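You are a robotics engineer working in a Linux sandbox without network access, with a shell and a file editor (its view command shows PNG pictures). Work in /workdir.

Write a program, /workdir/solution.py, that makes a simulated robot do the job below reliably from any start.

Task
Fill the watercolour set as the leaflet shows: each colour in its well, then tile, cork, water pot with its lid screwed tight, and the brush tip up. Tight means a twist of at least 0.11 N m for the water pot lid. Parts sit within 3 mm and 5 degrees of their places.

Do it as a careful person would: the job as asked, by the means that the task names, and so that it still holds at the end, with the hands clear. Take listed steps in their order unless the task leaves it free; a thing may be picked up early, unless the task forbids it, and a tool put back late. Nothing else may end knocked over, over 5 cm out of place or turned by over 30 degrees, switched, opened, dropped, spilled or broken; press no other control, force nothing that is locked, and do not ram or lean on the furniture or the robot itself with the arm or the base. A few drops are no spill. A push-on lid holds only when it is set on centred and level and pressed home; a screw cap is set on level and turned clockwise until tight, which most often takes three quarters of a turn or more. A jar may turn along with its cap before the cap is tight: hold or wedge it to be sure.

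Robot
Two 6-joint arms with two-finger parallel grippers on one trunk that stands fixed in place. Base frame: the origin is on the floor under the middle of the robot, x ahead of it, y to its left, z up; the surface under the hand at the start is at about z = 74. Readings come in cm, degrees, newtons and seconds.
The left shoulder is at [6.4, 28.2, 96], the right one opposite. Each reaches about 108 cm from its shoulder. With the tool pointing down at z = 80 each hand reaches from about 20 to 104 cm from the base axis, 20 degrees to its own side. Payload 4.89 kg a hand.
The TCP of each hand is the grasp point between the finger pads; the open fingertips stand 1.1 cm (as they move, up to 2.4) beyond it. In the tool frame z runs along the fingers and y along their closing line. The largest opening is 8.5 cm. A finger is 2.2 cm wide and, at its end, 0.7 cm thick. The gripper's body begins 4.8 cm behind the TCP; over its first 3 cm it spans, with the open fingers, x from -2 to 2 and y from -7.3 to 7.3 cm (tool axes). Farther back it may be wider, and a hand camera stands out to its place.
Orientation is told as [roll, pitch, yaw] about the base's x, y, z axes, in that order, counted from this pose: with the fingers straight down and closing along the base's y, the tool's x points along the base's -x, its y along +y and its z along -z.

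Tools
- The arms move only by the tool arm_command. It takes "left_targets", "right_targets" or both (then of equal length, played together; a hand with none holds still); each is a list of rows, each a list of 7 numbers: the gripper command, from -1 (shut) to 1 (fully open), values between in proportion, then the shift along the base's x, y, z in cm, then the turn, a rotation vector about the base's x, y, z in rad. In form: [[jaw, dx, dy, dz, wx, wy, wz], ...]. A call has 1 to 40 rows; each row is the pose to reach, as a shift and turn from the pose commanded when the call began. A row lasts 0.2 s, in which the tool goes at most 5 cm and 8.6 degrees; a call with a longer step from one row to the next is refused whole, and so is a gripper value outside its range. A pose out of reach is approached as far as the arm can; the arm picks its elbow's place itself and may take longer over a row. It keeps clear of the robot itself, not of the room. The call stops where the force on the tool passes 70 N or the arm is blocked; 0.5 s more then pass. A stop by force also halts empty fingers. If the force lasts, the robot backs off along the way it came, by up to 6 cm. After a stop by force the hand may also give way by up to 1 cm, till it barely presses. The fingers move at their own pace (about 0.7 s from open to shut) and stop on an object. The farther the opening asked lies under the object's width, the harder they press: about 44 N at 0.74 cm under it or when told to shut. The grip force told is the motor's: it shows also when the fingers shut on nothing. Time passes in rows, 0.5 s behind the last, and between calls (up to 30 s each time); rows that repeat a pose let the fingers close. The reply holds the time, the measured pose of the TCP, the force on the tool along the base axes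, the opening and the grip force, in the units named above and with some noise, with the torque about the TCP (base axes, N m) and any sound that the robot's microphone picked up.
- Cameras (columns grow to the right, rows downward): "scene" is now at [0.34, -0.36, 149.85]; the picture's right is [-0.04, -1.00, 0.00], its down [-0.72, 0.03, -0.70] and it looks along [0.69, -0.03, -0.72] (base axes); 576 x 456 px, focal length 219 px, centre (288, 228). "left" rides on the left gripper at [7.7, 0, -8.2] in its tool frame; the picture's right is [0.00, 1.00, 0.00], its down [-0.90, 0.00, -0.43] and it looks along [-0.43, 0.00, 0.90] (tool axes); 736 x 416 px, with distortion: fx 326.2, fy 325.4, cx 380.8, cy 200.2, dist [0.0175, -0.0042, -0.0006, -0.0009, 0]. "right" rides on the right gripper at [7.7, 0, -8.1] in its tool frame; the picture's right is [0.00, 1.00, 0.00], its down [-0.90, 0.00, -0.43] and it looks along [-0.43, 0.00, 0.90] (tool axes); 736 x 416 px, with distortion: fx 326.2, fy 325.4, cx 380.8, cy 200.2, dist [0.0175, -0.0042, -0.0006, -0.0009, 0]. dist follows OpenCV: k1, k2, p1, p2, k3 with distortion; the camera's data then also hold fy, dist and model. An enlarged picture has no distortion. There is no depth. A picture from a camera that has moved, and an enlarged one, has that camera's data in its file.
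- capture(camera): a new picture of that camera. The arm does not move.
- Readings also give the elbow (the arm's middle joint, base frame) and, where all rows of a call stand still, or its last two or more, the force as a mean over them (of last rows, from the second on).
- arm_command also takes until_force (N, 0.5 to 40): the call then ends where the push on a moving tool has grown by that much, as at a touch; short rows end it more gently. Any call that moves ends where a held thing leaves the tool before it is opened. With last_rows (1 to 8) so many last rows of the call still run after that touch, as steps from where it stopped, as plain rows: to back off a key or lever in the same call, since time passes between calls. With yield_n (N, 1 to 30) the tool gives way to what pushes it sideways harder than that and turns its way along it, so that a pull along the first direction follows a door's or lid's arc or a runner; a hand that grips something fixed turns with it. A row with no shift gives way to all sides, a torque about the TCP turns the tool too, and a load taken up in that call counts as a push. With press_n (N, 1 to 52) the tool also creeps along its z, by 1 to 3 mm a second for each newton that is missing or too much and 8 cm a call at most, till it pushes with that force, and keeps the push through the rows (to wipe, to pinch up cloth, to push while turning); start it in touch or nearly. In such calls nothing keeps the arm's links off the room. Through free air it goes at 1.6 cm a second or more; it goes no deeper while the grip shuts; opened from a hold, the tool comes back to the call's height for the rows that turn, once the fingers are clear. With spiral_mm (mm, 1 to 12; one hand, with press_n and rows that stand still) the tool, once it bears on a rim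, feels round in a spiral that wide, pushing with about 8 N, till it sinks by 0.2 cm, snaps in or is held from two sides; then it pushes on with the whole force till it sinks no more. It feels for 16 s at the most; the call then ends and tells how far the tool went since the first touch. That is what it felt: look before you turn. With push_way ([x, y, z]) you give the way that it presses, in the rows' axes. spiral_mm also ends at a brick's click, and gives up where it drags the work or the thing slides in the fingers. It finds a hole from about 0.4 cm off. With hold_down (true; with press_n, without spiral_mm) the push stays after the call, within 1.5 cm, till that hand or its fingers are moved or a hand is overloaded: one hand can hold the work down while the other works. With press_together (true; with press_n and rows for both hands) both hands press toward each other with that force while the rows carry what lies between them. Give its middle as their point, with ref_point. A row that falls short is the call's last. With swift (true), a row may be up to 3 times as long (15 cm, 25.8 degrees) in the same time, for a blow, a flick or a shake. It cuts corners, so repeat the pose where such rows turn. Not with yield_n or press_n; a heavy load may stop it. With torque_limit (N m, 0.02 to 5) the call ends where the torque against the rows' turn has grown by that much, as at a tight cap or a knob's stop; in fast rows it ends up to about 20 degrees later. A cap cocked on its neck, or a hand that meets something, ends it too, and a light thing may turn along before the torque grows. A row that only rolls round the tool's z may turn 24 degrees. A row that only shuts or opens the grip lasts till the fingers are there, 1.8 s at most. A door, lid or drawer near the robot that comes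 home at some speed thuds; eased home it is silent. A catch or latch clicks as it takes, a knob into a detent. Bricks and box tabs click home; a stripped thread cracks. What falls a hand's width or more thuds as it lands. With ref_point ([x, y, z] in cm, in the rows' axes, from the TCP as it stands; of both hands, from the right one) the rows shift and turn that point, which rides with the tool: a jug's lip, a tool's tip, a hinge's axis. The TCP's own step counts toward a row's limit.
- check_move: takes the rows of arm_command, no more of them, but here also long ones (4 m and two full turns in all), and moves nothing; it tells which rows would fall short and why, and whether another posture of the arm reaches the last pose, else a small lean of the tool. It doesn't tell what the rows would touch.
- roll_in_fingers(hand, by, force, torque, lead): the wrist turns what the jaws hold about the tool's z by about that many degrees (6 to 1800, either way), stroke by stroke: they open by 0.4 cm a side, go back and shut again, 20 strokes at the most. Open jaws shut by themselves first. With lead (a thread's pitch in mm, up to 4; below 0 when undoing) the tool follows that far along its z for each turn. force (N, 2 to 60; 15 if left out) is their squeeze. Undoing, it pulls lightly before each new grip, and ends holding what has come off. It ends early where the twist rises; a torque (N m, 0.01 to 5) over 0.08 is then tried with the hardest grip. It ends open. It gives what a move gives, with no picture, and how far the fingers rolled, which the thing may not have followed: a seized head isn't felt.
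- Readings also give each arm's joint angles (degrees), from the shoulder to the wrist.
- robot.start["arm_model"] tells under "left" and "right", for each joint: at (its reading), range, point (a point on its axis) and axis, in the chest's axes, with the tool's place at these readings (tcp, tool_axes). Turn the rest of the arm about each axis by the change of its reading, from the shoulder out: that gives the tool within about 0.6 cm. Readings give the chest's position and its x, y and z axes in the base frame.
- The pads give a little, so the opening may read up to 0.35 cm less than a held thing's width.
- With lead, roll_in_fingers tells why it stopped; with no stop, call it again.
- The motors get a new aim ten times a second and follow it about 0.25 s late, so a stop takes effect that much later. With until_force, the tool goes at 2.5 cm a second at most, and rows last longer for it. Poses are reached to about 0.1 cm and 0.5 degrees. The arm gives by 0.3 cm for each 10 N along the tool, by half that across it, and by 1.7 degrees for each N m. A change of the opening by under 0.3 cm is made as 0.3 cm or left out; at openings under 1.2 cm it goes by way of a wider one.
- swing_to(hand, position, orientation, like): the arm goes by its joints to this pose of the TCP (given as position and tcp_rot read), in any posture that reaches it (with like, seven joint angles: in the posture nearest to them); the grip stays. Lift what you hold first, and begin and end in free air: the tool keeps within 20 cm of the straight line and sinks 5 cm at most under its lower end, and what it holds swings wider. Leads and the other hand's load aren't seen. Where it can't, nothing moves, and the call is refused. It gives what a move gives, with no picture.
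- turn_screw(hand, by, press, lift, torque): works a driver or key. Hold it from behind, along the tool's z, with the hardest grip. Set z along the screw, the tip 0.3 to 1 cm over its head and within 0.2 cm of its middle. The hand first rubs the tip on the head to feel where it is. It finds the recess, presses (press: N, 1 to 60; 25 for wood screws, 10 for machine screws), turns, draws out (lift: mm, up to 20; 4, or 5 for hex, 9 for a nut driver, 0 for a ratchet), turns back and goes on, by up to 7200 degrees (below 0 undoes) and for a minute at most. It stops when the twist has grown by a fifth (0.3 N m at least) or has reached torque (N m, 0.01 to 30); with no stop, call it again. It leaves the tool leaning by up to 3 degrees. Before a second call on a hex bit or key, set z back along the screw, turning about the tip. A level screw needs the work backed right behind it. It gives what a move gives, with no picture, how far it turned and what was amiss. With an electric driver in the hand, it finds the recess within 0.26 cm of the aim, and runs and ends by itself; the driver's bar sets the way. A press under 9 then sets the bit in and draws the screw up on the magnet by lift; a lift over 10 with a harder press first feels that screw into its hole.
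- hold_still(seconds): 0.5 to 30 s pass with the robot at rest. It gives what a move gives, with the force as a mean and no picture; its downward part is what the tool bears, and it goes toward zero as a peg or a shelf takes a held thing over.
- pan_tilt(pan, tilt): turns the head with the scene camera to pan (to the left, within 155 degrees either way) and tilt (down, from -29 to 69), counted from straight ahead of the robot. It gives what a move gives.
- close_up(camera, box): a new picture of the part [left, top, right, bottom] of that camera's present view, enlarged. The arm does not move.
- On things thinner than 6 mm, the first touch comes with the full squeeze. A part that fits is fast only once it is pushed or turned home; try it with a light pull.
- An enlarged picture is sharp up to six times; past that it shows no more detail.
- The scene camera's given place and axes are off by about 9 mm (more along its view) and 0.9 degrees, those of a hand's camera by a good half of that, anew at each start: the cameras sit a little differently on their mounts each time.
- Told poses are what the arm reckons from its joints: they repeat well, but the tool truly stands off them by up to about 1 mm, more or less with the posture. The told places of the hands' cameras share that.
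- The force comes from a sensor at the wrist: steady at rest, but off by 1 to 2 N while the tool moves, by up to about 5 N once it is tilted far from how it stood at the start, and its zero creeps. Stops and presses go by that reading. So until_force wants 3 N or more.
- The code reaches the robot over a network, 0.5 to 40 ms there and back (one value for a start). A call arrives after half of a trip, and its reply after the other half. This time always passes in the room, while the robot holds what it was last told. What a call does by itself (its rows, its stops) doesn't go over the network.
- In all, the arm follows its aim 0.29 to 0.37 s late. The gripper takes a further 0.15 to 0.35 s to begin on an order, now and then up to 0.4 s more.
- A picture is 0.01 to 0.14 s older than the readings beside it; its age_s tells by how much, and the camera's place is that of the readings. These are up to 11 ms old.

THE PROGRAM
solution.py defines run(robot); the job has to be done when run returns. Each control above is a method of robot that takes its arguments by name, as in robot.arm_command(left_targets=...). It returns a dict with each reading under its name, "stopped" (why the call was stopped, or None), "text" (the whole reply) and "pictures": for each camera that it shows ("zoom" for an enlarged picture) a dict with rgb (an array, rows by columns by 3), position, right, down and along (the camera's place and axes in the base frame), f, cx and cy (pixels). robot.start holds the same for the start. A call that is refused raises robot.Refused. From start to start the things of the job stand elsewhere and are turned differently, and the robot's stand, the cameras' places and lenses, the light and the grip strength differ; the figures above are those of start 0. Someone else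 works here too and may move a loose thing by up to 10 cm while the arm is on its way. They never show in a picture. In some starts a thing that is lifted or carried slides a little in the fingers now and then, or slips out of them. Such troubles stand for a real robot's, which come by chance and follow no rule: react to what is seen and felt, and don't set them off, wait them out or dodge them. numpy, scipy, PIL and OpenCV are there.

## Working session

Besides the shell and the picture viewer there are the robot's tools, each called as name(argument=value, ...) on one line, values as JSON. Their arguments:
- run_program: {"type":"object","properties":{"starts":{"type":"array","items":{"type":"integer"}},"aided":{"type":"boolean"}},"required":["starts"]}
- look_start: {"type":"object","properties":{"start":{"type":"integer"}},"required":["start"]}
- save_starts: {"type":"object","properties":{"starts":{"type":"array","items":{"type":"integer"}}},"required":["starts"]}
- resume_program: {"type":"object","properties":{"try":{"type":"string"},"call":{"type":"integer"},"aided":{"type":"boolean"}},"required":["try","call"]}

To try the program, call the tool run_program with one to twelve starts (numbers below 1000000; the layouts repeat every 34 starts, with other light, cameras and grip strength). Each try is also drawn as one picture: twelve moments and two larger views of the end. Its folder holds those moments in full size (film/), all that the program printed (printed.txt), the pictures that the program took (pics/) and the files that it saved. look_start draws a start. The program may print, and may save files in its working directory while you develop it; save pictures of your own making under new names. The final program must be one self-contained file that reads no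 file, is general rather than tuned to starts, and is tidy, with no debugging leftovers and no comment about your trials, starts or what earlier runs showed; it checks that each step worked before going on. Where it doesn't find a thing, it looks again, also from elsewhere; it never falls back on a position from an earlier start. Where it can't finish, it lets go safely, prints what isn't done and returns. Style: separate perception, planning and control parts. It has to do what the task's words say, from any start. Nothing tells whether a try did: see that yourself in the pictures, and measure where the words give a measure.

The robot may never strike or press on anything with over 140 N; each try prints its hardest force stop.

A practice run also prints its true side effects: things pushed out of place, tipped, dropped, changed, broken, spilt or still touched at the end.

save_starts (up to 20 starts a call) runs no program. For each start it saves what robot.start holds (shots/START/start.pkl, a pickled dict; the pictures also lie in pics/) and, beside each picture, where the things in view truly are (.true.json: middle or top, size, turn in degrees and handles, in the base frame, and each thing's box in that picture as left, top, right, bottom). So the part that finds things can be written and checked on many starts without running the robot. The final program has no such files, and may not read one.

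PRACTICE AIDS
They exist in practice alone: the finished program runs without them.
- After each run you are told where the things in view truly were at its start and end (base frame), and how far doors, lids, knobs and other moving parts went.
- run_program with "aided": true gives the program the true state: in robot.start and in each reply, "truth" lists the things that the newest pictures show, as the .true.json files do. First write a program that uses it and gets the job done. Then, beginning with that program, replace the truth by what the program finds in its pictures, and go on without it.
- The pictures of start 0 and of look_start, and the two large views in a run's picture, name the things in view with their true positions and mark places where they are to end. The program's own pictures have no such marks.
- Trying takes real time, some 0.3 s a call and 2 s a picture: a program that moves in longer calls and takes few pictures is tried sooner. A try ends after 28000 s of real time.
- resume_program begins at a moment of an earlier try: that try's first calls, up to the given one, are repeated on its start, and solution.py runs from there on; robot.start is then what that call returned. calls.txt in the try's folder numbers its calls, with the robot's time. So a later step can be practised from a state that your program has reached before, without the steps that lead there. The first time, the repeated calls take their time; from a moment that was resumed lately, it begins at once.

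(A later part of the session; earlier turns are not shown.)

```bash
cd /workdir && cat src/f_plan.py
```

```text
def fingertip(opening):
    """How far the fingertips stand beyond the TCP; they swing forward as they close."""
    return np.sqrt(5.75 ** 2 - (opening / 2 - 0.57) ** 2) - 3.3


def finger_screens(opening, margin):
    """Boxes in the tool frame that cover the fingers as the cameras see them."""
    tip, half = fingertip(opening), opening / 2
    return [box for sign in (-1, 1) for box in (
        Box.between((-1.25, sign * (half - margin), tip + 0.15), (1.25, sign * (half + 1.55), tip - 4)),
        Box.between((-2.0, sign * (half - 0.3), tip - 3.9), (2.0, sign * (half + 3.5), -9)))]


@functools.lru_cache(maxsize=256)
def hand_spheres(opening):
    """Spheres (x, y, z, radius) in the tool frame that cover the gripper, with room to spare away from the fingers."""
    tip, half = fingertip(opening), opening / 2
    spheres = []
    for sign in (-1, 1):
        for x, back in itertools.product((-1.05, -0.5, 0, 0.5, 1.05), (0, 0.6, 1.3, 2.2, 3.2)):
            thickness = 0.75 if back < 0.5 or abs(x) > 1 else 1.3
            spheres += [(x, sign * half, tip - back, 0.05), (x, sign * (half + thickness), tip - back, 0.05)]
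        knuckle = np.linspace((half + 2.3, tip - 4.6), (5.8 + 0.2 * half, -7 - 0.35 * half), 4)
        spheres += [(x, sign * y, z, 1.2) for x in (-1.1, 1.1) for y, z in knuckle]
        spheres += [(0, sign * 2.3, z, 2.5) for z in (-6.8, -9)] + [(-4.3, sign, z, 2.0) for z in (-9, -11)]
    spheres += [(0, 0, z, 4.4) for z in (-13, -16.5, -20)] + [(8.4, 0, -9.6, 2.6), (5.3, 0, -11, 1.6)]
    return np.array(spheres)


def load_spheres(shape, in_hand):
    """Spheres in the tool frame on the outline of a held part."""
    grid = np.array(list(itertools.product(np.linspace(-1, 1, 3), np.linspace(-1, 1, 3), np.linspace(-1, 1, 5))))
    points = carry(in_hand @ shape.body.pose, grid * shape.body.half)
    return np.column_stack([points, np.zeros(len(points))])


def outline_spheres(shape, pose):
    """Spheres that follow a lying part's outline closely."""
    if shape is not BRUSH:
        return load_spheres(shape, pose)
    along = np.linspace(shape.body.half[0], shape.size[2], 20)
    return np.column_stack([carry(pose, np.outer(along, Z)), np.interp(along, *np.transpose(shape.profile))])


def moved_spheres(spheres, pose):
    return np.column_stack([carry(pose, spheres[:, :3]), spheres[:, 3]])


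class Obstacles:
    """Many boxes, for quick tests of clearance."""

    def __init__(self, boxes):
        self.centres = np.array([box.pose[:3, 3] for box in boxes])
        self.axes = np.array([box.pose[:3, :3] for box in boxes])
        self.halves = np.array([box.half for box in boxes])

    def clearance(self, spheres):
        excess = np.abs((spheres[None, :, :3] - self.centres[:, None]) @ self.axes) - self.halves[:, None]
        distance = np.sqrt((np.maximum(excess, 0) ** 2).sum(axis=2)) + np.minimum(excess.max(axis=2), 0)
        return (distance - spheres[:, 3]).min()


class Grip:
    """A way to hold a part: the tool's pose in the part's frame, the width between the pads, and how awkward it is.

    A skewed grip closes askew to the part's sides, so it has to span more, and turns the part as it closes.
    """

    def __init__(self, tips, closing, approach, width, cost=0.0, skew=np.zeros(3)):
        rotation = np.column_stack([np.cross(closing, approach), closing, approach])
        self.pose = pose_of(tips - approach * fingertip(width), rotation)
        self.width, self.cost, self.skew = width, cost, skew
        angle = np.linalg.norm(skew)
        self.span = width / np.cos(angle) + 3.2 * np.tan(angle)


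def block_grip(shape, closing, approach, floors, slide=0.0, skew=np.zeros(3)):
    """A grip over a part's middle whose fingertips stay above floors, given as (normal, height over that face)."""
    width, twist = np.abs(closing) @ shape.size, Rotation.from_rotvec(skew)
    closing, approach = twist.apply([closing, approach])
    across = np.cross(closing, approach)
    tips = shape.body.pose[:3, 3] + slide * across
    for normal, height in floors:
        face = shape.body.pose[:3, 3] @ normal - np.abs(normal) @ shape.body.half
        tips = tips + normal * (face + height + 1.05 * abs(across @ normal) - tips @ normal)
    return Grip(tips, closing, approach, width, 2 * abs(slide) + 10 * np.linalg.norm(skew), skew)


def seating_grips(shape):
    """Grips with which a part can be put into its place."""
    if shape is BRUSH:
        for angle, depth in itertools.product((56, 51), (0.9, 0.4, -0.2)):
            approach = turn(Y, angle) @ -Z
            yield Grip(Z * 3.6 + approach * depth, Y, approach, shape.size[0], 3 * (0.9 - depth) + (56 - angle) / 3)
        return
    heights = {LID: (LID_GRIP_HEIGHT,), POT: (1.1, 2.0), CORK: (0.9, 1.4)}.get(shape, (0.45, 0.8))
    for closing, height in itertools.product((Y, X) if shape.folds == 2 else (Y,), heights):
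        for pitch in (0,) if shape is LID else (0, 8, -8, 16, -16):
            if np.abs(closing) @ shape.size < 7:
                grip = block_grip(shape, closing, turn(closing, pitch) @ -Z, [(Z, height)])
                grip.cost = abs(pitch) / 6 + 0.5 * (closing is X) + 1.5 * (height > heights[0])
                yield grip


def moving_grips(shape, up, new_up, skews=(0,), rise=0.0):
    """Grips for moving a part that lies with one axis up to where it lies with another; `rise` sets them higher."""
    skews = [np.radians(skew) * up for skew in skews]
    if up @ new_up < 0.5:
        closing = np.cross(up, new_up)
        for angle, skew in itertools.product((45, 38, 52), skews) if np.abs(closing) @ shape.size < 7 else ():
            yield block_grip(shape, closing, turn(closing, angle) @ -up, [(up, 0.25), (new_up, 0.25)], skew=skew)
        return
    height = 0.12 if shape is BRUSH else max(0.4, np.abs(up) @ shape.size - (2.0 if shape is POT else 0.9))
    closings = [axis for axis in (X, Y, Z) if abs(axis @ up) < 0.5 and axis @ shape.size < 7]
    slides = (1.3, 2.8, 4.3) if shape is BRUSH else (0, 0.7, -0.7)
    closings = closings[:1] if shape.folds > 2 and abs(up[2]) > 0.5 else closings
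    for closing, sign, pitch, slide, skew in itertools.product(closings, (1, -1), range(-55, 56, 11), slides, skews):
        floor = up, height * np.cos(np.radians(pitch)) ** 2 + rise
        yield block_grip(shape, sign * closing, turn(closing, pitch) @ -up, [floor], slide * sign, skew)


def fingers_first(name, grip_pose, width):
    """How far over its seat a part still is when the fingertips are about to meet the holder."""
    lowest = carry(grip_pose, [(x, 0, fingertip(width)) for x in (-1.05, 1.05)])[:, 2].min()
    return 0.0 if name == "lid" else float(np.clip(depth_of(name) + 0.12 - lowest, 0, 0.5))


def up_axis(pose):
    """The axis of a part that points upward most."""
    index = np.abs(pose[2, :3]).argmax()
    return np.eye(3)[index] * np.sign(pose[2, index])


def x_side_up(pose):
    """The pose of a lying round part, rolled so that its x axis points upward."""
    across = unit(np.cross(pose[:3, 2], Z))
    return pose_of(pose[:3, 3], np.column_stack([np.cross(across, pose[:3, 2]), across, pose[:3, 2]]))


def handled_as(shape, pose):
    """The like poses of a part that its grips can be laid on."""
    if up_axis(pose)[2] != 0:
        return likenesses(shape, pose)
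    if isinstance(shape, Round):
        return [x_side_up(pose) @ pose_of(rotation=turn(Z, roll)) for roll in (0, -15, 15, -30, 30)]
    return [pose]


class Transfer:
    """One arm's move of a part: its grip, the jaws' opening, and the axis to be up at a stop (None: to its place)."""

    def __init__(self, side, tool, grip, opening, cost):
        self.side, self.tool, self.grip, self.opening, self.cost = side, tool, grip, opening, cost
        self.up = None


def finger_room(shape, pose, obstacles):
    """The most room that the open hand finds round a part when it comes from straight above."""
    up = up_axis(pose)
    return max(obstacles.clearance(moved_spheres(hand_spheres(grip.span + 1.1), pose @ grip.pose))
               for grip in moving_grips(shape, up, up) if grip.pose[:3, 2] @ up < -0.99)


class Drag:
    """A stroke of the shut fingers on top of a part: the tool's first and last poses, and where the part goes."""

    def __init__(self, side, tips, rotation, stroke, outcome):
        self.side, self.outcome = side, outcome
        self.first = pose_of(tips - fingertip(0) * rotation[:, 2], rotation)
        self.last = shifted(self.first, stroke)


def drags(thing, sides, way, rolls):
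    """The strokes that would shift a part by a way.

    Where it rolls, the fingertips go twice as far as it does, and end with their rear edge on it.
    """
    shape, pose, direction = thing.shape, thing.pose, unit(way)
    if shape is BRUSH:
        top = carry(pose, Z * 4.0) + Z * shape.body.half[0]
    else:
        top = middle_of(shape, pose) + Z * sag_of(shape, pose[:3, :3])
    for side, spin, lean in itertools.product(sides, range(0, 360, 180 if rolls else 90), (0, 10, -10)):
        level = turn(Z, spin) @ np.column_stack([direction, np.cross(-Z, direction), -Z])
        for offset in [1.1 * direction - way] if rolls else np.outer((0, 0.7, -0.7), level[:, 0]):
            yield Drag(side, top + offset, level @ turn(Y, lean), 2 * way if rolls else way, shifted(pose, way))


class Planner:
    """Chooses viewpoints, grips, stops on the table and paths."""

    def __init__(self, linkages, cameras, place):
        self.linkages, self.cameras, self.place = linkages, cameras, place

    def clearance(self, side, tool, spheres, obstacles):
        return obstacles.clearance(np.vstack([moved_spheres(spheres, tool), self.linkages[side].wrist_spheres(tool)]))

    def strain(self, side, tool, openings, obstacles, reserve=0.8):
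        """The cost of working at a tool pose, coming along the tool and leaving upward; infinite if impossible."""
        linkage = self.linkages[side]
        backed = tool @ pose_of(-Z * STAND_OFF)
        slack = min(linkage.slack(pose) for pose in (tool, backed, shifted(tool, 6 * Z)))
        if slack < reserve or tool[2, 2] > -0.45:
            return np.inf
        clearance = np.inf
        for pose, opening in [(tool, opening) for opening in openings] + [(backed, openings[0])]:
            clearance = min(clearance, self.clearance(side, pose, hand_spheres(opening), obstacles))
            if clearance < 0:
                return np.inf
        posture = angle_between(tool[:3, 2], -Z) / 12 + abs(linkage.spin(tool)) / 60 + 2 / slack
        return posture + 4 * max(0, 0.3 - clearance)

    def best_tool(self, side, poses, grip_pose, openings, obstacles, reserve=0.8):
        """The least strain, with its tool pose, of a grip on any of several poses of a part."""
        options = []
        for tool in (pose @ grip_pose for pose in poses):
            strain = self.strain(side, tool, openings, obstacles, reserve)
            gaps = [gap_between(tool, bad) for bad in self.place.shunned] if np.isfinite(strain) else []
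            options.append((strain + 4 * sum(distance < 1.5 and angle < 25 for distance, angle in gaps), tool))
        return min(options, key=lambda option: option[0], default=(np.inf, None))

    def pickup(self, side, poses, grip, obstacles):
        """The best way for one arm to take a part, in any of its like poses, with a grip; or None."""
        for room, extra in ((1.8, 0.0), (1.1, 1.0), (0.7, 3.0)):
            opening = min(grip.span + room, MAX_OPENING)
            cost, tool = self.best_tool(side, poses, grip.pose, (opening, grip.width), obstacles)
            if np.isfinite(cost):
                return Transfer(side, tool, grip, opening, cost + extra + grip.cost)
        return None

    def seatings(self, name, obstacles, preferred=None):
        """Each arm and grip with which the named part can be put into its place, with the cost, cheapest first."""
        shape, found = SHAPES[name], []
        seats = likenesses(shape, self.place.seat(name))
        for side, grip in itertools.product(self.linkages, seating_grips(shape)):
            raised = [shifted(seat, fingers_first(name, grip.pose, grip.width) * Z) for seat in seats]
            cost, _ = self.best_tool(side, raised, grip.pose, (grip.width + RELEASE,), obstacles)
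            if np.isfinite(cost):
                found.append((cost + 0.8 * (side != preferred), side, grip))
        return sorted(found, key=lambda seating: seating[0] + seating[2].cost)

    def direct(self, shape, pose, seatings, obstacles):
        """The cheapest transfer straight from a pose into the place, or None."""
        best = None
        for cost, side, grip in seatings if shape is BRUSH or pose[2, 2] > 0.75 else ():
            if best and cost + grip.cost > best.cost:
                break
            transfer = self.pickup(side, handled_as(shape, pose), grip, obstacles)
            if transfer:
                transfer.cost += cost
                best = transfer if not best or transfer.cost < best.cost else best
        return best

    def stops(self, shape, up, near, obstacles_above):
        """Poses in which a part can be set down with an axis up on free, flat ground; the nearest first."""
        board, spots = self.place.board, []
        for x, y in itertools.product(np.arange(-34, 11, 4.0), np.arange(-36, 37, 4.0)):
            point = carry(board, (x, y, 0))
            room = np.linalg.norm(shape.size) / 2 + 1.0
            if abs(x + BOARD_SIZE[0] / 2) > room and abs(y) + room < BOARD_SIZE[1] / 2:
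                point[2] = board[2, 3] if x > -BOARD_SIZE[0] / 2 else self.place.table_height
                free = obstacles_above.clearance(np.array([[*point[:2], point[2] + 1.0, room]]))
                if free > 2.0:
                    spots.append((np.linalg.norm(point - near) + 3 * max(0, 6 - free), point))
        for _, point in sorted(spots, key=lambda spot: spot[0])[:60]:
            for angle in (0, 90, 180, 270, 45, 135, 225, 315):
                rotation = turn(Z, heading(board) + angle) @ align(up, Z)
                middle = point + Z * sag_of(shape, rotation)
                yield pose_of(middle - rotation @ shape.body.pose[:3, 3], rotation)

    def transfer(self, thing, name, preferred):
        """The next move of a part: into its place if one arm can do that, else to a stop that brings it nearer."""
        obstacles = Obstacles(self.place.obstacles(without=thing))
        seatings = self.seatings(name, obstacles, preferred)
        best = self.direct(thing.shape, thing.pose, seatings, obstacles)
        if best or not seatings:
            return best
        poses = handled_as(thing.shape, thing.pose)
        up = up_axis(poses[0])
        onward = [up] if thing.shape is BRUSH else [Y, -Y] if up[2] < 0 else [Z]
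        askew = () if thing.shape is BRUSH else (15, -15, 30, -30)
        for new_ups, *manner in ((onward,), ([up],), ([up], (0,), 0.4), ([up], askew), ([up], askew, 0.4)):
            for side, new_up in itertools.product(self.linkages, new_ups):
                grips = moving_grips(thing.shape, up, new_up, *manner)
                pickups = [self.pickup(side, poses, grip, obstacles) for grip in grips]
                for pickup in sorted(filter(None, pickups), key=lambda pickup: pickup.cost)[:4]:
                    cost, _ = self.stop_for(thing, name, side, pickup.grip.pose, pickup.grip.span, [new_up], seatings)
                    pickup.cost, pickup.up = pickup.cost + cost, new_up
                    if np.isfinite(cost) and (best is None or pickup.cost < best.cost):
                        best = pickup
                    if cost < DEAD_END:
                        break
            if best:
                return best
        return None

    def stop_for(self, thing, name, side, grip_pose, width, ups, seatings=None, give=0.0):
        """The cost and pose of the best stop for a part held with a grip; one that leads straight on is preferred."""
        shape = thing.shape
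        boxes = self.place.obstacles(without=thing)
        obstacles, lenient = Obstacles(boxes), Obstacles([box.grown(-give) for box in boxes])
        boxes += [box for other in self.place.unnamed for box in other.boxes()]
        standing = Obstacles([box for box in boxes if box.corners()[:, 2].max() > self.place.board[2, 3] + 0.2])
        seatings = self.seatings(name, obstacles) if seatings is None else seatings
        near = (self.place.seat(name)[:3, 3] + thing.pose[:3, 3]) / 2
        options = []
        for up in ups:
            costs = ((self.strain(side, stop @ grip_pose, (width + 1.2,), lenient), stop)
                     for stop in self.stops(shape, up, near, standing))
            good = 0
            for cost, stop in itertools.islice((pair for pair in costs if np.isfinite(pair[0])), 100):
                onward = self.direct(shape, stop, seatings, obstacles)
                detour = np.linalg.norm(stop[:3, 3] - near) / 15
                options.append((cost + (onward.cost if onward else DEAD_END) + detour, stop))
                good += bool(onward) or (up[2] == 0 and shape is not BRUSH)
                if good >= 12:
                    break
        return min(options, key=lambda option: option[0], default=(np.inf, None))

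    def ways_out(self, thing):
        """The ways that a part is free to go on its ground to where the fingers have more room, the best first.

        Each is given as its direction, its length and whether the part rolls along it.
        """
        shape, pose = thing.shape, handled_as(thing.shape, thing.pose)[0]
        foot = middle_of(shape, pose) - Z * sag_of(shape, pose[:3, :3])
        boxes, outline = self.place.obstacles(without=thing), outline_spheres(shape, pose)
        standing = Obstacles([box for box in boxes if box.corners()[:, 2].max() > foot[2] + 0.3])
        tightest, room = min(standing.clearance(outline), 0) - 0.1, finger_room(shape, pose, standing)
        lying, ways = isinstance(shape, Round) and up_axis(pose)[2] == 0, []
        for azimuth in range(0, 360, 90 if lying else 30):
            direction, gains = turn(Z, azimuth) @ (unit(pose[:3, 2] * (1, 1, 0)) if lying else X), {}
            for length in np.arange(0.4, 12, 0.4):
                way = length * direction
                borne = min(box.distance(foot + way) for box in boxes) < 0.4
                if not borne or standing.clearance(moved_spheres(outline, pose_of(way))) < tightest:
                    break
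                gains[length] = min(finger_room(shape, shifted(pose, way), standing), 0.6) - room - 0.04 * length
            if max(gains.values(), default=0) > 0.1:
                ways.append((max(gains.values()), direction, max(gains, key=gains.get), lying and azimuth % 180 > 0))
        return [way[1:] for way in sorted(ways, key=lambda way: -way[0])]

    def drag(self, thing):
        """The best stroke to draw a hemmed-in part toward the open, as long as the hand has room for; or None."""
        obstacles = Obstacles([box.grown(0.15) for box in self.place.obstacles(without=thing)])

        def strain(drag):
            tools = [drag.first] + self.linkages[drag.side].steps(drag.first, drag.last, 1.0)
            return max(self.strain(drag.side, tool, (0.0,), obstacles) for tool in tools)

        for direction, length, rolls in self.ways_out(thing):
            for stroke in np.arange(min(length, 2.0), 0.3, -0.2) if rolls else (length,):
                best = min(drags(thing, self.linkages, stroke * direction, rolls), key=strain)
                if np.isfinite(strain(best)):
                    return best
        return None

    def resting_stop(self, load, ups):
        """Where a held part can be set down, as it is held, with one of some axes up; or None."""
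        return self.stop_for(load.thing, load.name, load.side, inverse(load.in_hand), load.width, ups, give=GIVE)[1]

    def seat_for(self, load):
        """Which of the like poses of its place suits a held part, as a turn in the place's frame; None if none does."""
        obstacles = Obstacles([box.grown(-GIVE) for box in self.place.obstacles(without=load.thing)])
        seat = self.place.seat(load.name)
        seats = likenesses(load.shape, seat)
        if load.shape is LID:
            seats = [like for like in seats if self.linkages[load.side].spin(load.tool_for(like)) < 30 - LID_STROKE]
        raised = [shifted(like, fingers_first(load.name, inverse(load.in_hand), load.width) * Z) for like in seats]
        cost, tool = self.best_tool(load.side, raised, inverse(load.in_hand), (load.width + RELEASE,), obstacles, 0.35)
        return pose_of(rotation=seat[:3, :3].T @ (tool @ load.in_hand)[:3, :3]) if np.isfinite(cost) else None

    def nearest_arm(self, thing):
        """The arm that reaches a thing most easily, and a tool pose over it."""
        tool = pose_of(thing.pose[:3, 3], TOOL_DOWN)
        return max(self.linkages, key=lambda side: self.linkages[side].slack(tool)), tool

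    def viewpoint(self, side, target, distance, direction, yaw):
        """The tool pose from which the hand camera sees a target from a direction, clear of the fingers."""
        camera = self.cameras[side]
        sight = camera[:3, :3] @ unit((0, -0.17, 1))
        rotation = turn(Z, yaw) @ TOOL_DOWN
        rotation = align(rotation @ sight, -direction) @ rotation
        return pose_of(target + distance * direction - rotation @ camera[:3, 3], rotation)

    def viewpoints(self, side, target, distances, leans, yaws):
        """All the viewpoints on a target that an arm can take, each with its direction and its strain."""
        obstacles, spheres = Obstacles(self.place.obstacles()), hand_spheres(MAX_OPENING)
        linkage, found = self.linkages[side], []
        for distance, lean, azimuth, yaw in itertools.product(distances, leans, range(0, 360, 30), yaws):
            direction = turn(Z, azimuth) @ turn(Y, lean) @ Z
            tool = self.viewpoint(side, target, distance, direction, yaw)
            tilt = angle_between(tool[:3, 2], -Z)
            if tilt < 50 and linkage.slack(tool) > 1.5 and self.clearance(side, tool, spheres, obstacles) > 1.5:
                strain = tilt / 20 + abs(linkage.spin(tool)) / 90 + (distance - distances[0]) / 8
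                found.append((tool, direction, strain))
        return found

    def calibration_views(self, side, count=5):
        """Viewpoints on the holder that differ as much as they can in the hand's orientation."""
        options = self.viewpoints(side, self.place.holder[:3, 3], (30, 38), (10, 24, 38), (-100, -50, 0, 50, 100))
        chosen = [min(options, key=lambda option: option[2])[0]] if options else []

        def novelty(option):
            tool, _, strain = option
            return min(gap_between(tool, other)[1] + 2.5 * angle_between(tool[2, :3], other[2, :3])
                       for other in chosen) - 10 * strain

        while chosen and len(chosen) < count:
            chosen.append(max(options, key=novelty)[0])
        return sorted(chosen, key=self.linkages[side].spin)

    def inspection_views(self, side, thing, tool):
        """Two viewpoints on a part from different directions, not far from the tool pose that will take it."""
        middle, yaw = middle_of(thing.shape, thing.pose), heading(tool) - 180
        yaws = (0, -40, 40) if tool[2, 2] > -0.8 else (yaw, (yaw + 180) % 360 / 2 - 90, 0)
        yaws = np.add(yaws, 50 * thing.doubts * (-1) ** thing.doubts)
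        options = self.viewpoints(side, middle, (21, 28), (15, 28, 42), yaws)
        top = thing.pose[:3, 2]
        lying = abs(top[2]) < 0.6 and thing.shape is not BRUSH

        def cost(pair):
            (_, first, first_strain), (_, second, second_strain) = pair
            if lying:
                sight = 12 * max(0, 0.4 - first @ top) + 12 * max(0, 0.4 + second @ top)
            else:
                sight = sum(max(0, angle_between(way, Z if top[2] < 0.6 else top) - 35) / 10 for way in (first, second))
            return first_strain + second_strain + sight + max(0, 40 - angle_between(first, second)) / 4

        options = sorted(options, key=lambda option: option[2])[:70]
        pair = min(itertools.permutations(options, 2), key=cost, default=())
        return sorted((option[0] for option in pair), key=lambda view: -gap_between(view, tool)[1])

    def path(self, side, start, goal, spheres, without=None):
        """Corner poses from start to goal: up, across at the lowest safe height, and down. None if there is none."""
        linkage, obstacles = self.linkages[side], Obstacles(self.place.obstacles(without))
        far = np.linalg.norm((goal - start)[:2, 3]) > 5

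        def raised(pose, level):
            lowest = (carry(pose, spheres[:, :3])[:, 2] - spheres[:, 3]).min()
            return shifted(pose, Z * max(0.0, level - lowest))

        first = self.place.board[2, 3] + (POT.height + 0.8 if far else 1.0)
        for margin, pull, rise in itertools.product((0.6, 0.0), (0, 12), (0, 1.2, 2.5, 4, 6, 9, 13, 18)):
            corners = [raised(start, first + rise), raised(goal, first + rise)]
            if pull:
                halfway = linkage.between(*corners, 0.5)
                inward = unit((linkage.base - halfway[:3, 3]) * (1, 1, 0))
                corners.insert(1, raised(shifted(halfway, pull * inward), first + rise))
            poses = corners[:1] + [pose for leg in zip(corners, corners[1:]) for pose in linkage.steps(*leg, 2.0)]
            if all(linkage.slack(pose, spare=3) > 0.2 and self.clearance(side, pose, spheres, obstacles) > margin
                   for pose in poses):
                return corners + [goal]
        return None
```

```bash
cd /workdir && cat src/g_rig.py && sed -n 1,300p src/h_job.py
```

```text
# --------------------------------------------------------------------------------------
# Control: the robot's arms and cameras
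# --------------------------------------------------------------------------------------

SIDES = ("right", "left")


class Setback(Exception):
    """A step didn't work as planned; the robot has to look again."""


class Rig:
    """The robot: its latest readings, its calibrated cameras and its moves."""

    def __init__(self, robot):
        self.robot, self.readings = robot, robot.start
        pictures = robot.start["pictures"]
        self.lenses = dict(pictures)
        self.linkages = {side: Linkage(robot.start, side) for side in SIDES}
        self.cameras = {side: inverse(self.tool(side)) @ told_pose(pictures[side]) for side in SIDES}
        self.mounts = {camera: np.eye(4) for camera in pictures}
        self.openings = {side: MAX_OPENING for side in SIDES}
        self.held_width = dict.fromkeys(SIDES)
        self.aims = {side: self.tool(side) for side in SIDES}

    def tool(self, side):
        rotation = Rotation.from_euler("xyz", self.readings[side + "_tcp_rot"], degrees=True).as_matrix()
        return pose_of(self.readings[side + "_position"], rotation @ TOOL_DOWN)

    def opening(self, side):
        return self.readings[side + "_grip_width"]

    def call(self, control, **arguments):
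        """Runs a control that gives readings, and tells why it stopped early, if it did."""
        try:
            self.readings = getattr(self.robot, control)(**arguments)
        except self.robot.Refused as refusal:
            raise Setback(f"the robot refused {control}: {refusal}") from refusal
        return self.readings["stopped"]

    def twist(self, side):
        """The torque with which the work resists a clockwise turn."""
        return self.readings[side + "_moment"][2]

    def follow(self, side, poses, **options):
        """Moves the tool through poses, a row for each; tells why it stopped early, if it did.

        Rows count from the pose last commanded, which isn't told: `aims` follows it, drawn toward the readings.
        """
        jaw = 2 * self.openings[side] / MAX_OPENING - 1
        while poses:
            origin, count = self.aims[side], 1
            while count < min(len(poses), 40) and gap_between(origin, poses[count])[1] < 160:
                count += 1
            rows = [[jaw] + step_between(origin, pose).tolist() for pose in poses[:count]]
            stopped = self.call("arm_command", **{side + "_targets": rows}, **options)
            self.aims[side], poses = poses[count - 1], poses[count:]
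            if stopped or "press_n" in options:
                self.aims[side] = self.tool(side)
                return stopped
        error = step_between(self.aims[side], self.tool(side))
        self.aims[side] = nudged(self.aims[side], error * (0.3 if np.linalg.norm(error[:3]) < 0.12 else 1.0))
        return None

    def move(self, side, corners, opening=None, stride=4.5, settle=2, **options):
        """Moves the tool through corner poses, in rows no longer than a stride."""
        if opening is not None:
            self.openings[side] = float(np.clip(opening, 0, MAX_OPENING))
        poses, last = [], self.aims[side]
        for corner in corners:
            if max(gap_between(last, corner)) > 1e-3:
                poses += poses[-1:] + self.linkages[side].steps(last, corner, stride)
                last = corner
        return self.follow(side, poses + [last] * settle, **options)

    def lift(self, side, height):
        return self.move(side, [shifted(self.aims[side], height * Z)], stride=0.75)

    def draw_back(self, side, length):
        return self.move(side, [self.aims[side] @ pose_of(-Z * length)], stride=1.2)

    def set_jaws(self, side, opening):
        self.move(side, [], opening, settle=3)

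    def screens(self):
        """Boxes around the fingers of both hands."""
        boxes = []
        for side in SIDES:
            width = self.held_width[side]
            screens = finger_screens(self.opening(side), 0.15) if width is None else finger_screens(width, -0.06)
            boxes += [box.moved(self.tool(side)) for box in screens]
        return boxes

    def view(self, picture, camera):
        return View(picture, camera, self.mounts[camera], self.screens())

    def tool_in(self, view):
        """The tool's pose at the moment of a hand camera's picture."""
        return view.told @ inverse(self.cameras[view.camera])

    def look(self, camera):
        picture = self.robot.capture(camera=camera)["pictures"][camera]
        self.lenses[camera] = picture
        return self.view(picture, camera)

    def frame_of(self, camera, points):
        """The box, in a camera's plain picture, around some points."""
        lens = self.lenses[camera]
        pose = told_pose(lens) if camera == "scene" else self.tool(camera) @ self.cameras[camera]
        local = carry(inverse(pose @ self.mounts[camera]), points)
        pixels = lens["f"] * local[:, :2] / np.maximum(local[:, 2:], 1.0) + (lens["cx"], lens["cy"])
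        return pixels.min(axis=0), pixels.max(axis=0)

    def enlarged(self, camera, centre, zoom):
        size = np.array(self.lenses[camera]["rgb"].shape[1::-1])
        half = np.floor(size / zoom / 2)
        centre = np.round(np.clip(centre, half, size - half))
        box = [int(value) for value in np.r_[centre - half, centre + half]]
        return self.robot.close_up(camera=camera, box=box)["pictures"]["zoom"]

    def look_at(self, camera, box, most=4.0):
        """An enlarged picture that shows a whole box."""
        low, high = self.frame_of(camera, box.corners())
        zoom = np.clip((self.lenses[camera]["rgb"].shape[1::-1] / (high - low)).min(), 1.1, most)
        return self.view(self.enlarged(camera, (low + high) / 2, zoom), camera)

    def panorama(self, corners, focal):
        """One sharp picture of an area, pieced together from enlarged pictures of the head camera."""
        self.look("scene")
        lens = self.lenses["scene"]
        size = np.array(lens["rgb"].shape[1::-1])
        zoom = min(6.0, focal / lens["f"])
        low, high = (np.clip(corner, 0, size) for corner in self.frame_of("scene", corners))
        piece = size / zoom
        counts = np.maximum(np.ceil((high - low) / (piece - 4)), 1).astype(int)
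        centres = map(np.linspace, low + piece / 2 - 1, high - piece / 2 + 1, counts)
        width, height = ((high - low) * zoom).astype(int).tolist()
        whole = dict(lens, f=lens["f"] * zoom, cx=(lens["cx"] - low[0]) * zoom, cy=(lens["cy"] - low[1]) * zoom,
                     rgb=np.zeros((height, width, 3), np.uint8))
        for centre in itertools.product(*centres):
            paste(self.enlarged("scene", np.array(centre), zoom), whole)
        return self.view(whole, "scene")

    def face(self, point):
        """Turns the head toward a point."""
        way = point - told_pose(self.lenses["scene"])[:3, 3]
        pan, tilt = np.degrees([np.arctan2(way[1], way[0]), np.arctan2(-way[2], np.hypot(*way[:2]))])
        self.call("pan_tilt", pan=float(pan), tilt=float(tilt))

# --------------------------------------------------------------------------------------
# Control: the job, step by step
# --------------------------------------------------------------------------------------

SWEEP = ((10, 0), (10, 19), (10, 38), (-8, 38), (-8, 19), (-8, 0), (-8, -19), (10, -19), (10, -38), (-8, -38),
         (-26, -38), (-26, -19), (-26, 0), (-26, 19), (-26, 38))


class Load:
    """A part in a hand: its pose in the tool frame, and its width between the pads, now and once it lies square."""

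    def __init__(self, side, thing, name, in_hand, width, narrowest):
        self.side, self.thing, self.name, self.shape = side, thing, name, thing.shape
        self.in_hand, self.width, self.narrowest = in_hand, width, narrowest

    def tool_for(self, pose):
        return pose @ inverse(self.in_hand)


class Job:
    """Runs the leaflet's steps. One arm works at a time; the other waits at the side."""

    def __init__(self, robot):
        self.rig = Rig(robot)
        self.place = self.planner = self.load = self.working = None
        self.setbacks = 0

    # Moving about

    def parking_pose(self, side):
        outward = self.rig.linkages[side].outward
        return pose_of((36, 54 * outward, 108), turn(Z, 20 * outward) @ TOOL_DOWN)

    def park(self):
        side = self.working
        if side:
            try:
                self.travel(side, self.parking_pose(side))
            except Setback:
                self.rig.lift(side, 12)
                self.rig.move(side, [self.parking_pose(side)], stride=3.0)
            self.working = None

    def travel(self, side, goal, opening=None):
        """Takes a hand, with what it holds, to a pose."""
        if self.working != side:
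            self.park()
        self.working = side
        rig, load = self.rig, self.load
        if load:
            spheres = np.vstack([hand_spheres(load.width), load_spheres(load.shape, load.in_hand)])
        else:
            spheres = hand_spheres(max(rig.opening(side), opening or 0))
        corners = self.planner.path(side, rig.aims[side], goal, spheres, load and load.thing)
        if corners is None:
            raise Setback("there is no free path")
        stopped = rig.move(side, corners, opening, 3.5 if load else 4.5)
        if stopped or gap_between(rig.tool(side), goal)[0] > 0.6:
            raise Setback(f"the hand didn't arrive ({stopped})")

    # Getting to know the workplace

    def start(self):
        rig = self.rig
        for side in SIDES:
            rig.move(side, [self.parking_pose(side)])
        self.working = None
        self.place = Workplace(*self.find_set())
        self.planner = Planner(rig.linkages, rig.cameras, self.place)
        rig.face(self.place.board[:3, 3] - 10 * X)
        overview = self.overview()
        self.calibrate(overview)
        self.take_stock(overview)
        self.search(STEPS)

    def find_set(self):
        """Rough poses of the board and the holder; the head looks round till it sees them."""
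        for azimuth in (0, -35, 35, -70, 70):
            centre = turn(Z, azimuth) @ (72, 0, HOLDER_TOP)
            self.rig.face(centre)
            view = self.rig.panorama(Box(pose_of(centre, turn(Z, azimuth)), (33, 66, 0)).corners(), 650)
            holder = holder_as_told(view, centre, (28, 45), range(0, 360, 3))
            under = holder.pose[:3, 3] - Z * HOLDER_SIZE[2]
            board = find_slab(view, BOARD, under, (12, 28), np.arange(-45, 45, 1.5) + azimuth)
            note("find_set", holder.support, board.support)
            if holder.support > 0.6 and board.support > 0.4:
                return levelled(board.pose, HOLDER_TOP - HOLDER_SIZE[2]), levelled(holder.pose, HOLDER_TOP)
        raise Setback("the holder isn't in sight")

    def overview(self):
        area = Box.between((-40, -52, 0), (26, 52, 2)).moved(self.place.board)
        return self.rig.panorama(area.corners(), 1250)

    def calibrate(self, overview):
        """Finds how the cameras sit on their mounts, from views of the holder."""
        rig, place = self.rig, self.place
        views = [overview]
        for side in SIDES:
            for tool in self.planner.calibration_views(side):
                self.travel(side, tool)
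                views.append(rig.look_at(side, HOLDER.body.moved(place.holder).grown(-2 * (X + Y)), most=1.5))
        headings = heading(place.holder) + np.arange(-45, 46, 3)
        seen = [(view, holder_as_told(view, place.holder[:3, 3], (13, 13), headings)) for view in views]
        note("calibration", [round(fit.support, 2) for _, fit in seen])
        seen = [(view, fit) for view, fit in seen if fit.support > 0.6]
        if {view.camera for view, _ in seen} != set(rig.mounts):
            raise Setback("a camera doesn't show the holder")
        holder, mounts = calibrate(*zip(*seen), levelled(seen[-1][1].pose))
        rig.mounts.update(mounts)
        place.move_holder(holder)
        overview.pose = overview.told @ rig.mounts["scene"]
        level = holder[2, 3] - HOLDER_SIZE[2]
        headings = heading(place.board) + np.arange(-3, 4)
        board = find_slab(overview, BOARD, np.r_[place.board[:2, 3], level], (4, 4), headings).pose
        place.board = pose_of(overview.at_height(overview.project(board[:3, 3]), level), turn(Z, heading(board)))
        note("holder", holder[:3, 3], heading(holder), "board", place.board[:3, 3], heading(place.board))

    def take_stock(self, view):
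        """Brings the list of things up to date from an overview. Seated parts are doubted only at the end,
        as till then a part that has slipped may lie over them."""
        place, finished = self.place, not self.undone()
        place.clutter, place.unnamed = find_clutter(view, place.board), []
        for thing in list(place.things):
            if not thing.seated_as and place.support_of(thing, view) < 0.55:
                note("gone", thing)
                place.things.remove(thing)
            elif finished and place.support_of(thing, view) < 0.4:
                note("gone", thing, thing.seated_as)
                thing.seated_as = None
        self.add_sightings(view)

    def add_sightings(self, view):
        place, things = self.place, []
        seated = [thing.shape.body.moved(thing.pose).grown(0.1) for thing in place.things
                  if thing.seated_as and thing.shape is not POT and place.support_of(thing, view) > 0.6]
        for sighting in detect(view, [shape for shape in KINDS if place.wanted(shape)], place.ground, seated=seated):
            things.append(Thing(sighting.shape, sighting.pose, sighting.support))
            things[-1].note_paint(view, close=False)
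        place.add(things)
        note("seen", [(name, thing, thing.support, thing.misfit(name)) for name, thing in place.naming().items() if thing in things])
        note("dropped", [(thing, thing.support) for thing in things if thing in place.unnamed], "explained", len(seated), sum(bool(t.seated_as) for t in place.things))

    def survey(self):
        """Looks over the whole workplace again, with the arms out of the way."""
        self.park()
        view = self.overview()
        self.refind_holder(view)
        self.take_stock(view)

    def refind_holder(self, view):
        """Follows the holder if a picture shows that it has been moved."""
        place = self.place
        slab, level = place.filled_holder(), place.holder[2, 3]
        here = fit_pose(slab, place.holder, [view], 0.3, leeway(0.3, 0.2, spin=1.0, rise=0.05))
        if here.support < 0.7:
            rough = find_slab(view, slab, place.holder[:3, 3], (14, 14), heading(place.holder) + np.arange(-60, 61, 3))
            there = fit_pose(slab, levelled(rough.pose, level), [view], 0.7, leeway(1.0, 0.2, spin=3.0, rise=0.05))
            note("refind holder", here.support, there.support, there.pose[:3, 3])
            here = there if there.support > here.support + 0.1 else here
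        if here.support > 0.55 and max(gap_between(here.pose, place.holder)) > 0.3:
            place.move_holder(here.pose)

    def look_down(self, point):
        """Looks for parts around a point with a hand's camera, after each setback from another side."""
        side_on = turn(Z, 110 * self.setbacks) @ X
        options = [(strain + 1.5 * (side != self.working) + 3 * direction @ side_on, side, tool) for side in SIDES
                   for tool, direction, strain in self.planner.viewpoints(side, point, (32,), (12, 28), (-30, 0, 30))]
        if options:
            _, side, tool = min(options, key=lambda option: option[0])
            self.travel(side, tool, MAX_OPENING)
            self.add_sightings(self.rig.look_at(side, Box(pose_of(point), (11, 16, 1))))

    def search(self, names):
        """Looks closely at doubtful sightings, and over the whole workplace, till the named parts are found."""
        place = self.place
        spots = [place.holder[:3, 3]] + [carry(place.board, (x, y, 0)) for x, y in SWEEP]
        while spots and place.missing(names):
            missing = place.missing(names)
            doubtful = [thing for name, thing in place.naming().items() if name in missing and thing.doubts < 2]
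            if doubtful:
                self.inspect(doubtful[0], *self.planner.nearest_arm(doubtful[0]))
            else:
                self.look_down(spots.pop(0))

    # Taking a part

    def inspect(self, thing, side, tool):
        """Measures a part from two directions; tells the pictures that it used, or None if the part isn't there."""
        place, views = self.place, []
        for viewpoint in self.planner.inspection_views(side, thing, tool):
            self.travel(side, viewpoint, MAX_OPENING)
            views.append(self.rig.look_at(side, thing.shape.body.moved(thing.pose).grown(2.2), most=3.0))
        fit = measure_part(thing.shape, thing.pose, views, place.ground, place.screens_around(thing))
        note("inspect", thing, fit.supports, Thing(thing.shape, fit.pose, 0))
        faint = len(fit.supports) < 2 or min(fit.supports) < 0.3 or fit.support < 0.6 - 0.05 * min(thing.doubts, 3)
        if faint or place.is_seated(thing.shape, fit.pose):
            place.refute(thing)
            return None
        thing.pose, thing.support, thing.inspected = fit.pose, 1.0, True
        for view in views:
            thing.note_paint(view, close=True)
        note("colours", sorted((round(thing.misfit(name)), name) for name in PAINTS)[:2])
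        return views

    def grasp(self, thing, name, transfer, views):
        """Closes the fingers on a part, after a last look from just above it."""
        rig, side, shape, grip = self.rig, transfer.side, thing.shape, transfer.grip
        self.travel(side, transfer.tool @ pose_of(-Z * STAND_OFF), transfer.opening)
        view = rig.look_at(side, shape.body.moved(thing.pose).grown(1.0), most=2.0)
        screens = self.place.screens_around(thing)
        views = [other for other in views if other.camera == side] + [view]
        fit = fit_pose(shape, thing.pose, views, 0.2, leeway(0.1, 0.5), screens)
        last = fit_pose(shape, fit.pose, [view], 0.2, leeway(0.1, 0.2, spin=1.0, rise=0.02), screens)
        note("last look", fit.supports, last.support, step_between(thing.pose, last.pose))
        if last.support < 0.45:
            raise Setback("the part isn't where it was measured")
        tool = nearest_likeness(shape, last.pose, thing.pose) @ inverse(thing.pose) @ transfer.tool
        thing.pose = tool @ inverse(grip.pose)
        thing.note_paint(view, close=True)
        if self.place.naming().get(name) is not thing:
            raise Setback("the pan shows another paint from close by")
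        if rig.move(side, [tool @ pose_of(-Z * (STAND_OFF - 0.5)), tool], stride=0.5, until_force=6.0):
            raise Setback("a finger touched something on the way down")
        rig.set_jaws(side, grip.width - SQUEEZE)
        note("gripped", rig.opening(side), grip.width, rig.readings[side + "_grasp_force"], step_between(tool, rig.tool(side)))
        width = float(np.clip(rig.opening(side), grip.width, grip.span))
        if not -0.45 < rig.opening(side) - width < 0.3:
            rig.set_jaws(side, transfer.opening)
            raise Setback("the fingers didn't close on the part")
        turned = grip.skew * (grip.span - width) / max(grip.span - grip.width, 1e-6)
        middle = pose_of(shape.body.pose[:3, 3])
        in_hand = inverse(rig.tool(side)) @ thing.pose @ nudged(middle, np.r_[0, 0, 0, turned]) @ inverse(middle)
        in_hand[1, 3] -= middle_of(shape, in_hand)[1]
        self.load = Load(side, thing, name, in_hand, width, grip.width)
        rig.held_width[side] = width

    def draw_out(self, thing, drag):
        """Draws a part that leaves the fingers too little room toward the open, with their shut tips on its top."""
        rig, side = self.rig, drag.side
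        note("drag", thing, side, drag.first, step_between(drag.first, drag.last))
        self.place.shunned.clear()
        rig.set_jaws(side, 0.0)
        self.travel(side, shifted(drag.first, 1.5 * Z))
        touched = rig.move(side, [shifted(drag.first, -0.6 * Z)], stride=0.15, settle=1, until_force=4.0)
        note("touch", bool(touched), step_between(drag.first, rig.tool(side)), rig.force(side))
        if not touched or rig.tool(side)[2, 3] > drag.first[2, 3] + 0.5:
            raise Setback("the fingertips don't meet the part's top")
        level, stroke = rig.tool(side)[2, 3], (drag.last - drag.first)[:3, 3]
        count = int(np.ceil(np.linalg.norm(stroke) / 2.0))
        for _ in range(count):
            goal = shifted(rig.aims[side], stroke / count)
            rig.move(side, [goal], stride=0.25, press_n=DRAG_PRESS, push_way=[0.0, 0.0, -1.0])
            note("dragged", step_between(drag.last, rig.tool(side)), rig.force(side))
            if rig.tool(side)[2, 3] < level - 0.4:
                raise Setback("the fingertips slid off the part")
        rig.lift(side, STAND_OFF)
        thing.pose = drag.outcome

    def holding(self):
        load = self.load
        return load is not None and load.narrowest - 0.45 < self.rig.opening(load.side) < load.width + 0.3

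    def check_hold(self):
        if not self.holding():
            raise Setback("the part has slipped out")

    def measure_load(self, view):
        """Finds how the part sits in the fingers; tells whether the picture shows that."""
        self.check_hold()
        load, tool = self.load, self.rig.tool_in(view)
        holder = HOLDER.body.moved(self.place.holder).grown(-0.05)
        fit = fit_in_hand(load.shape, tool, load.in_hand, Z * (fingertip(load.width) - 0.6), view, [holder])
        note("in hand", fit.supports, step_between(load.in_hand, inverse(tool) @ fit.pose))
        if fit.support > 0.45:
            load.in_hand = nearest_likeness(load.shape, inverse(tool) @ fit.pose, load.in_hand)
        load.thing.pose = tool @ load.in_hand
        return fit.support > 0.45

    # Putting a part down

    def let_go(self, room):
        """Opens the fingers and draws the hand back."""
        rig, load = self.rig, self.load
        load.thing.pose = rig.tool(load.side) @ load.in_hand
        rig.set_jaws(load.side, load.width + room)
        self.load, rig.held_width[load.side] = None, None
        rig.draw_back(load.side, STAND_OFF)

    def set_down(self, ups):
        """Sets the held part down on free, flat ground, with one of some axes up."""
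        rig, load = self.rig, self.load
        stop = self.planner.resting_stop(load, ups)
        if stop is None:
            raise Setback("there is no room to set the part down")
        note("stop", stop)
        self.travel(load.side, load.tool_for(shifted(stop, 1.5 * Z)))
        self.measure_load(rig.look(load.side))
        rig.move(load.side, [load.tool_for(shifted(stop, -0.3 * Z))], stride=0.15, settle=1, until_force=4.0)
        self.let_go(1.2)
```

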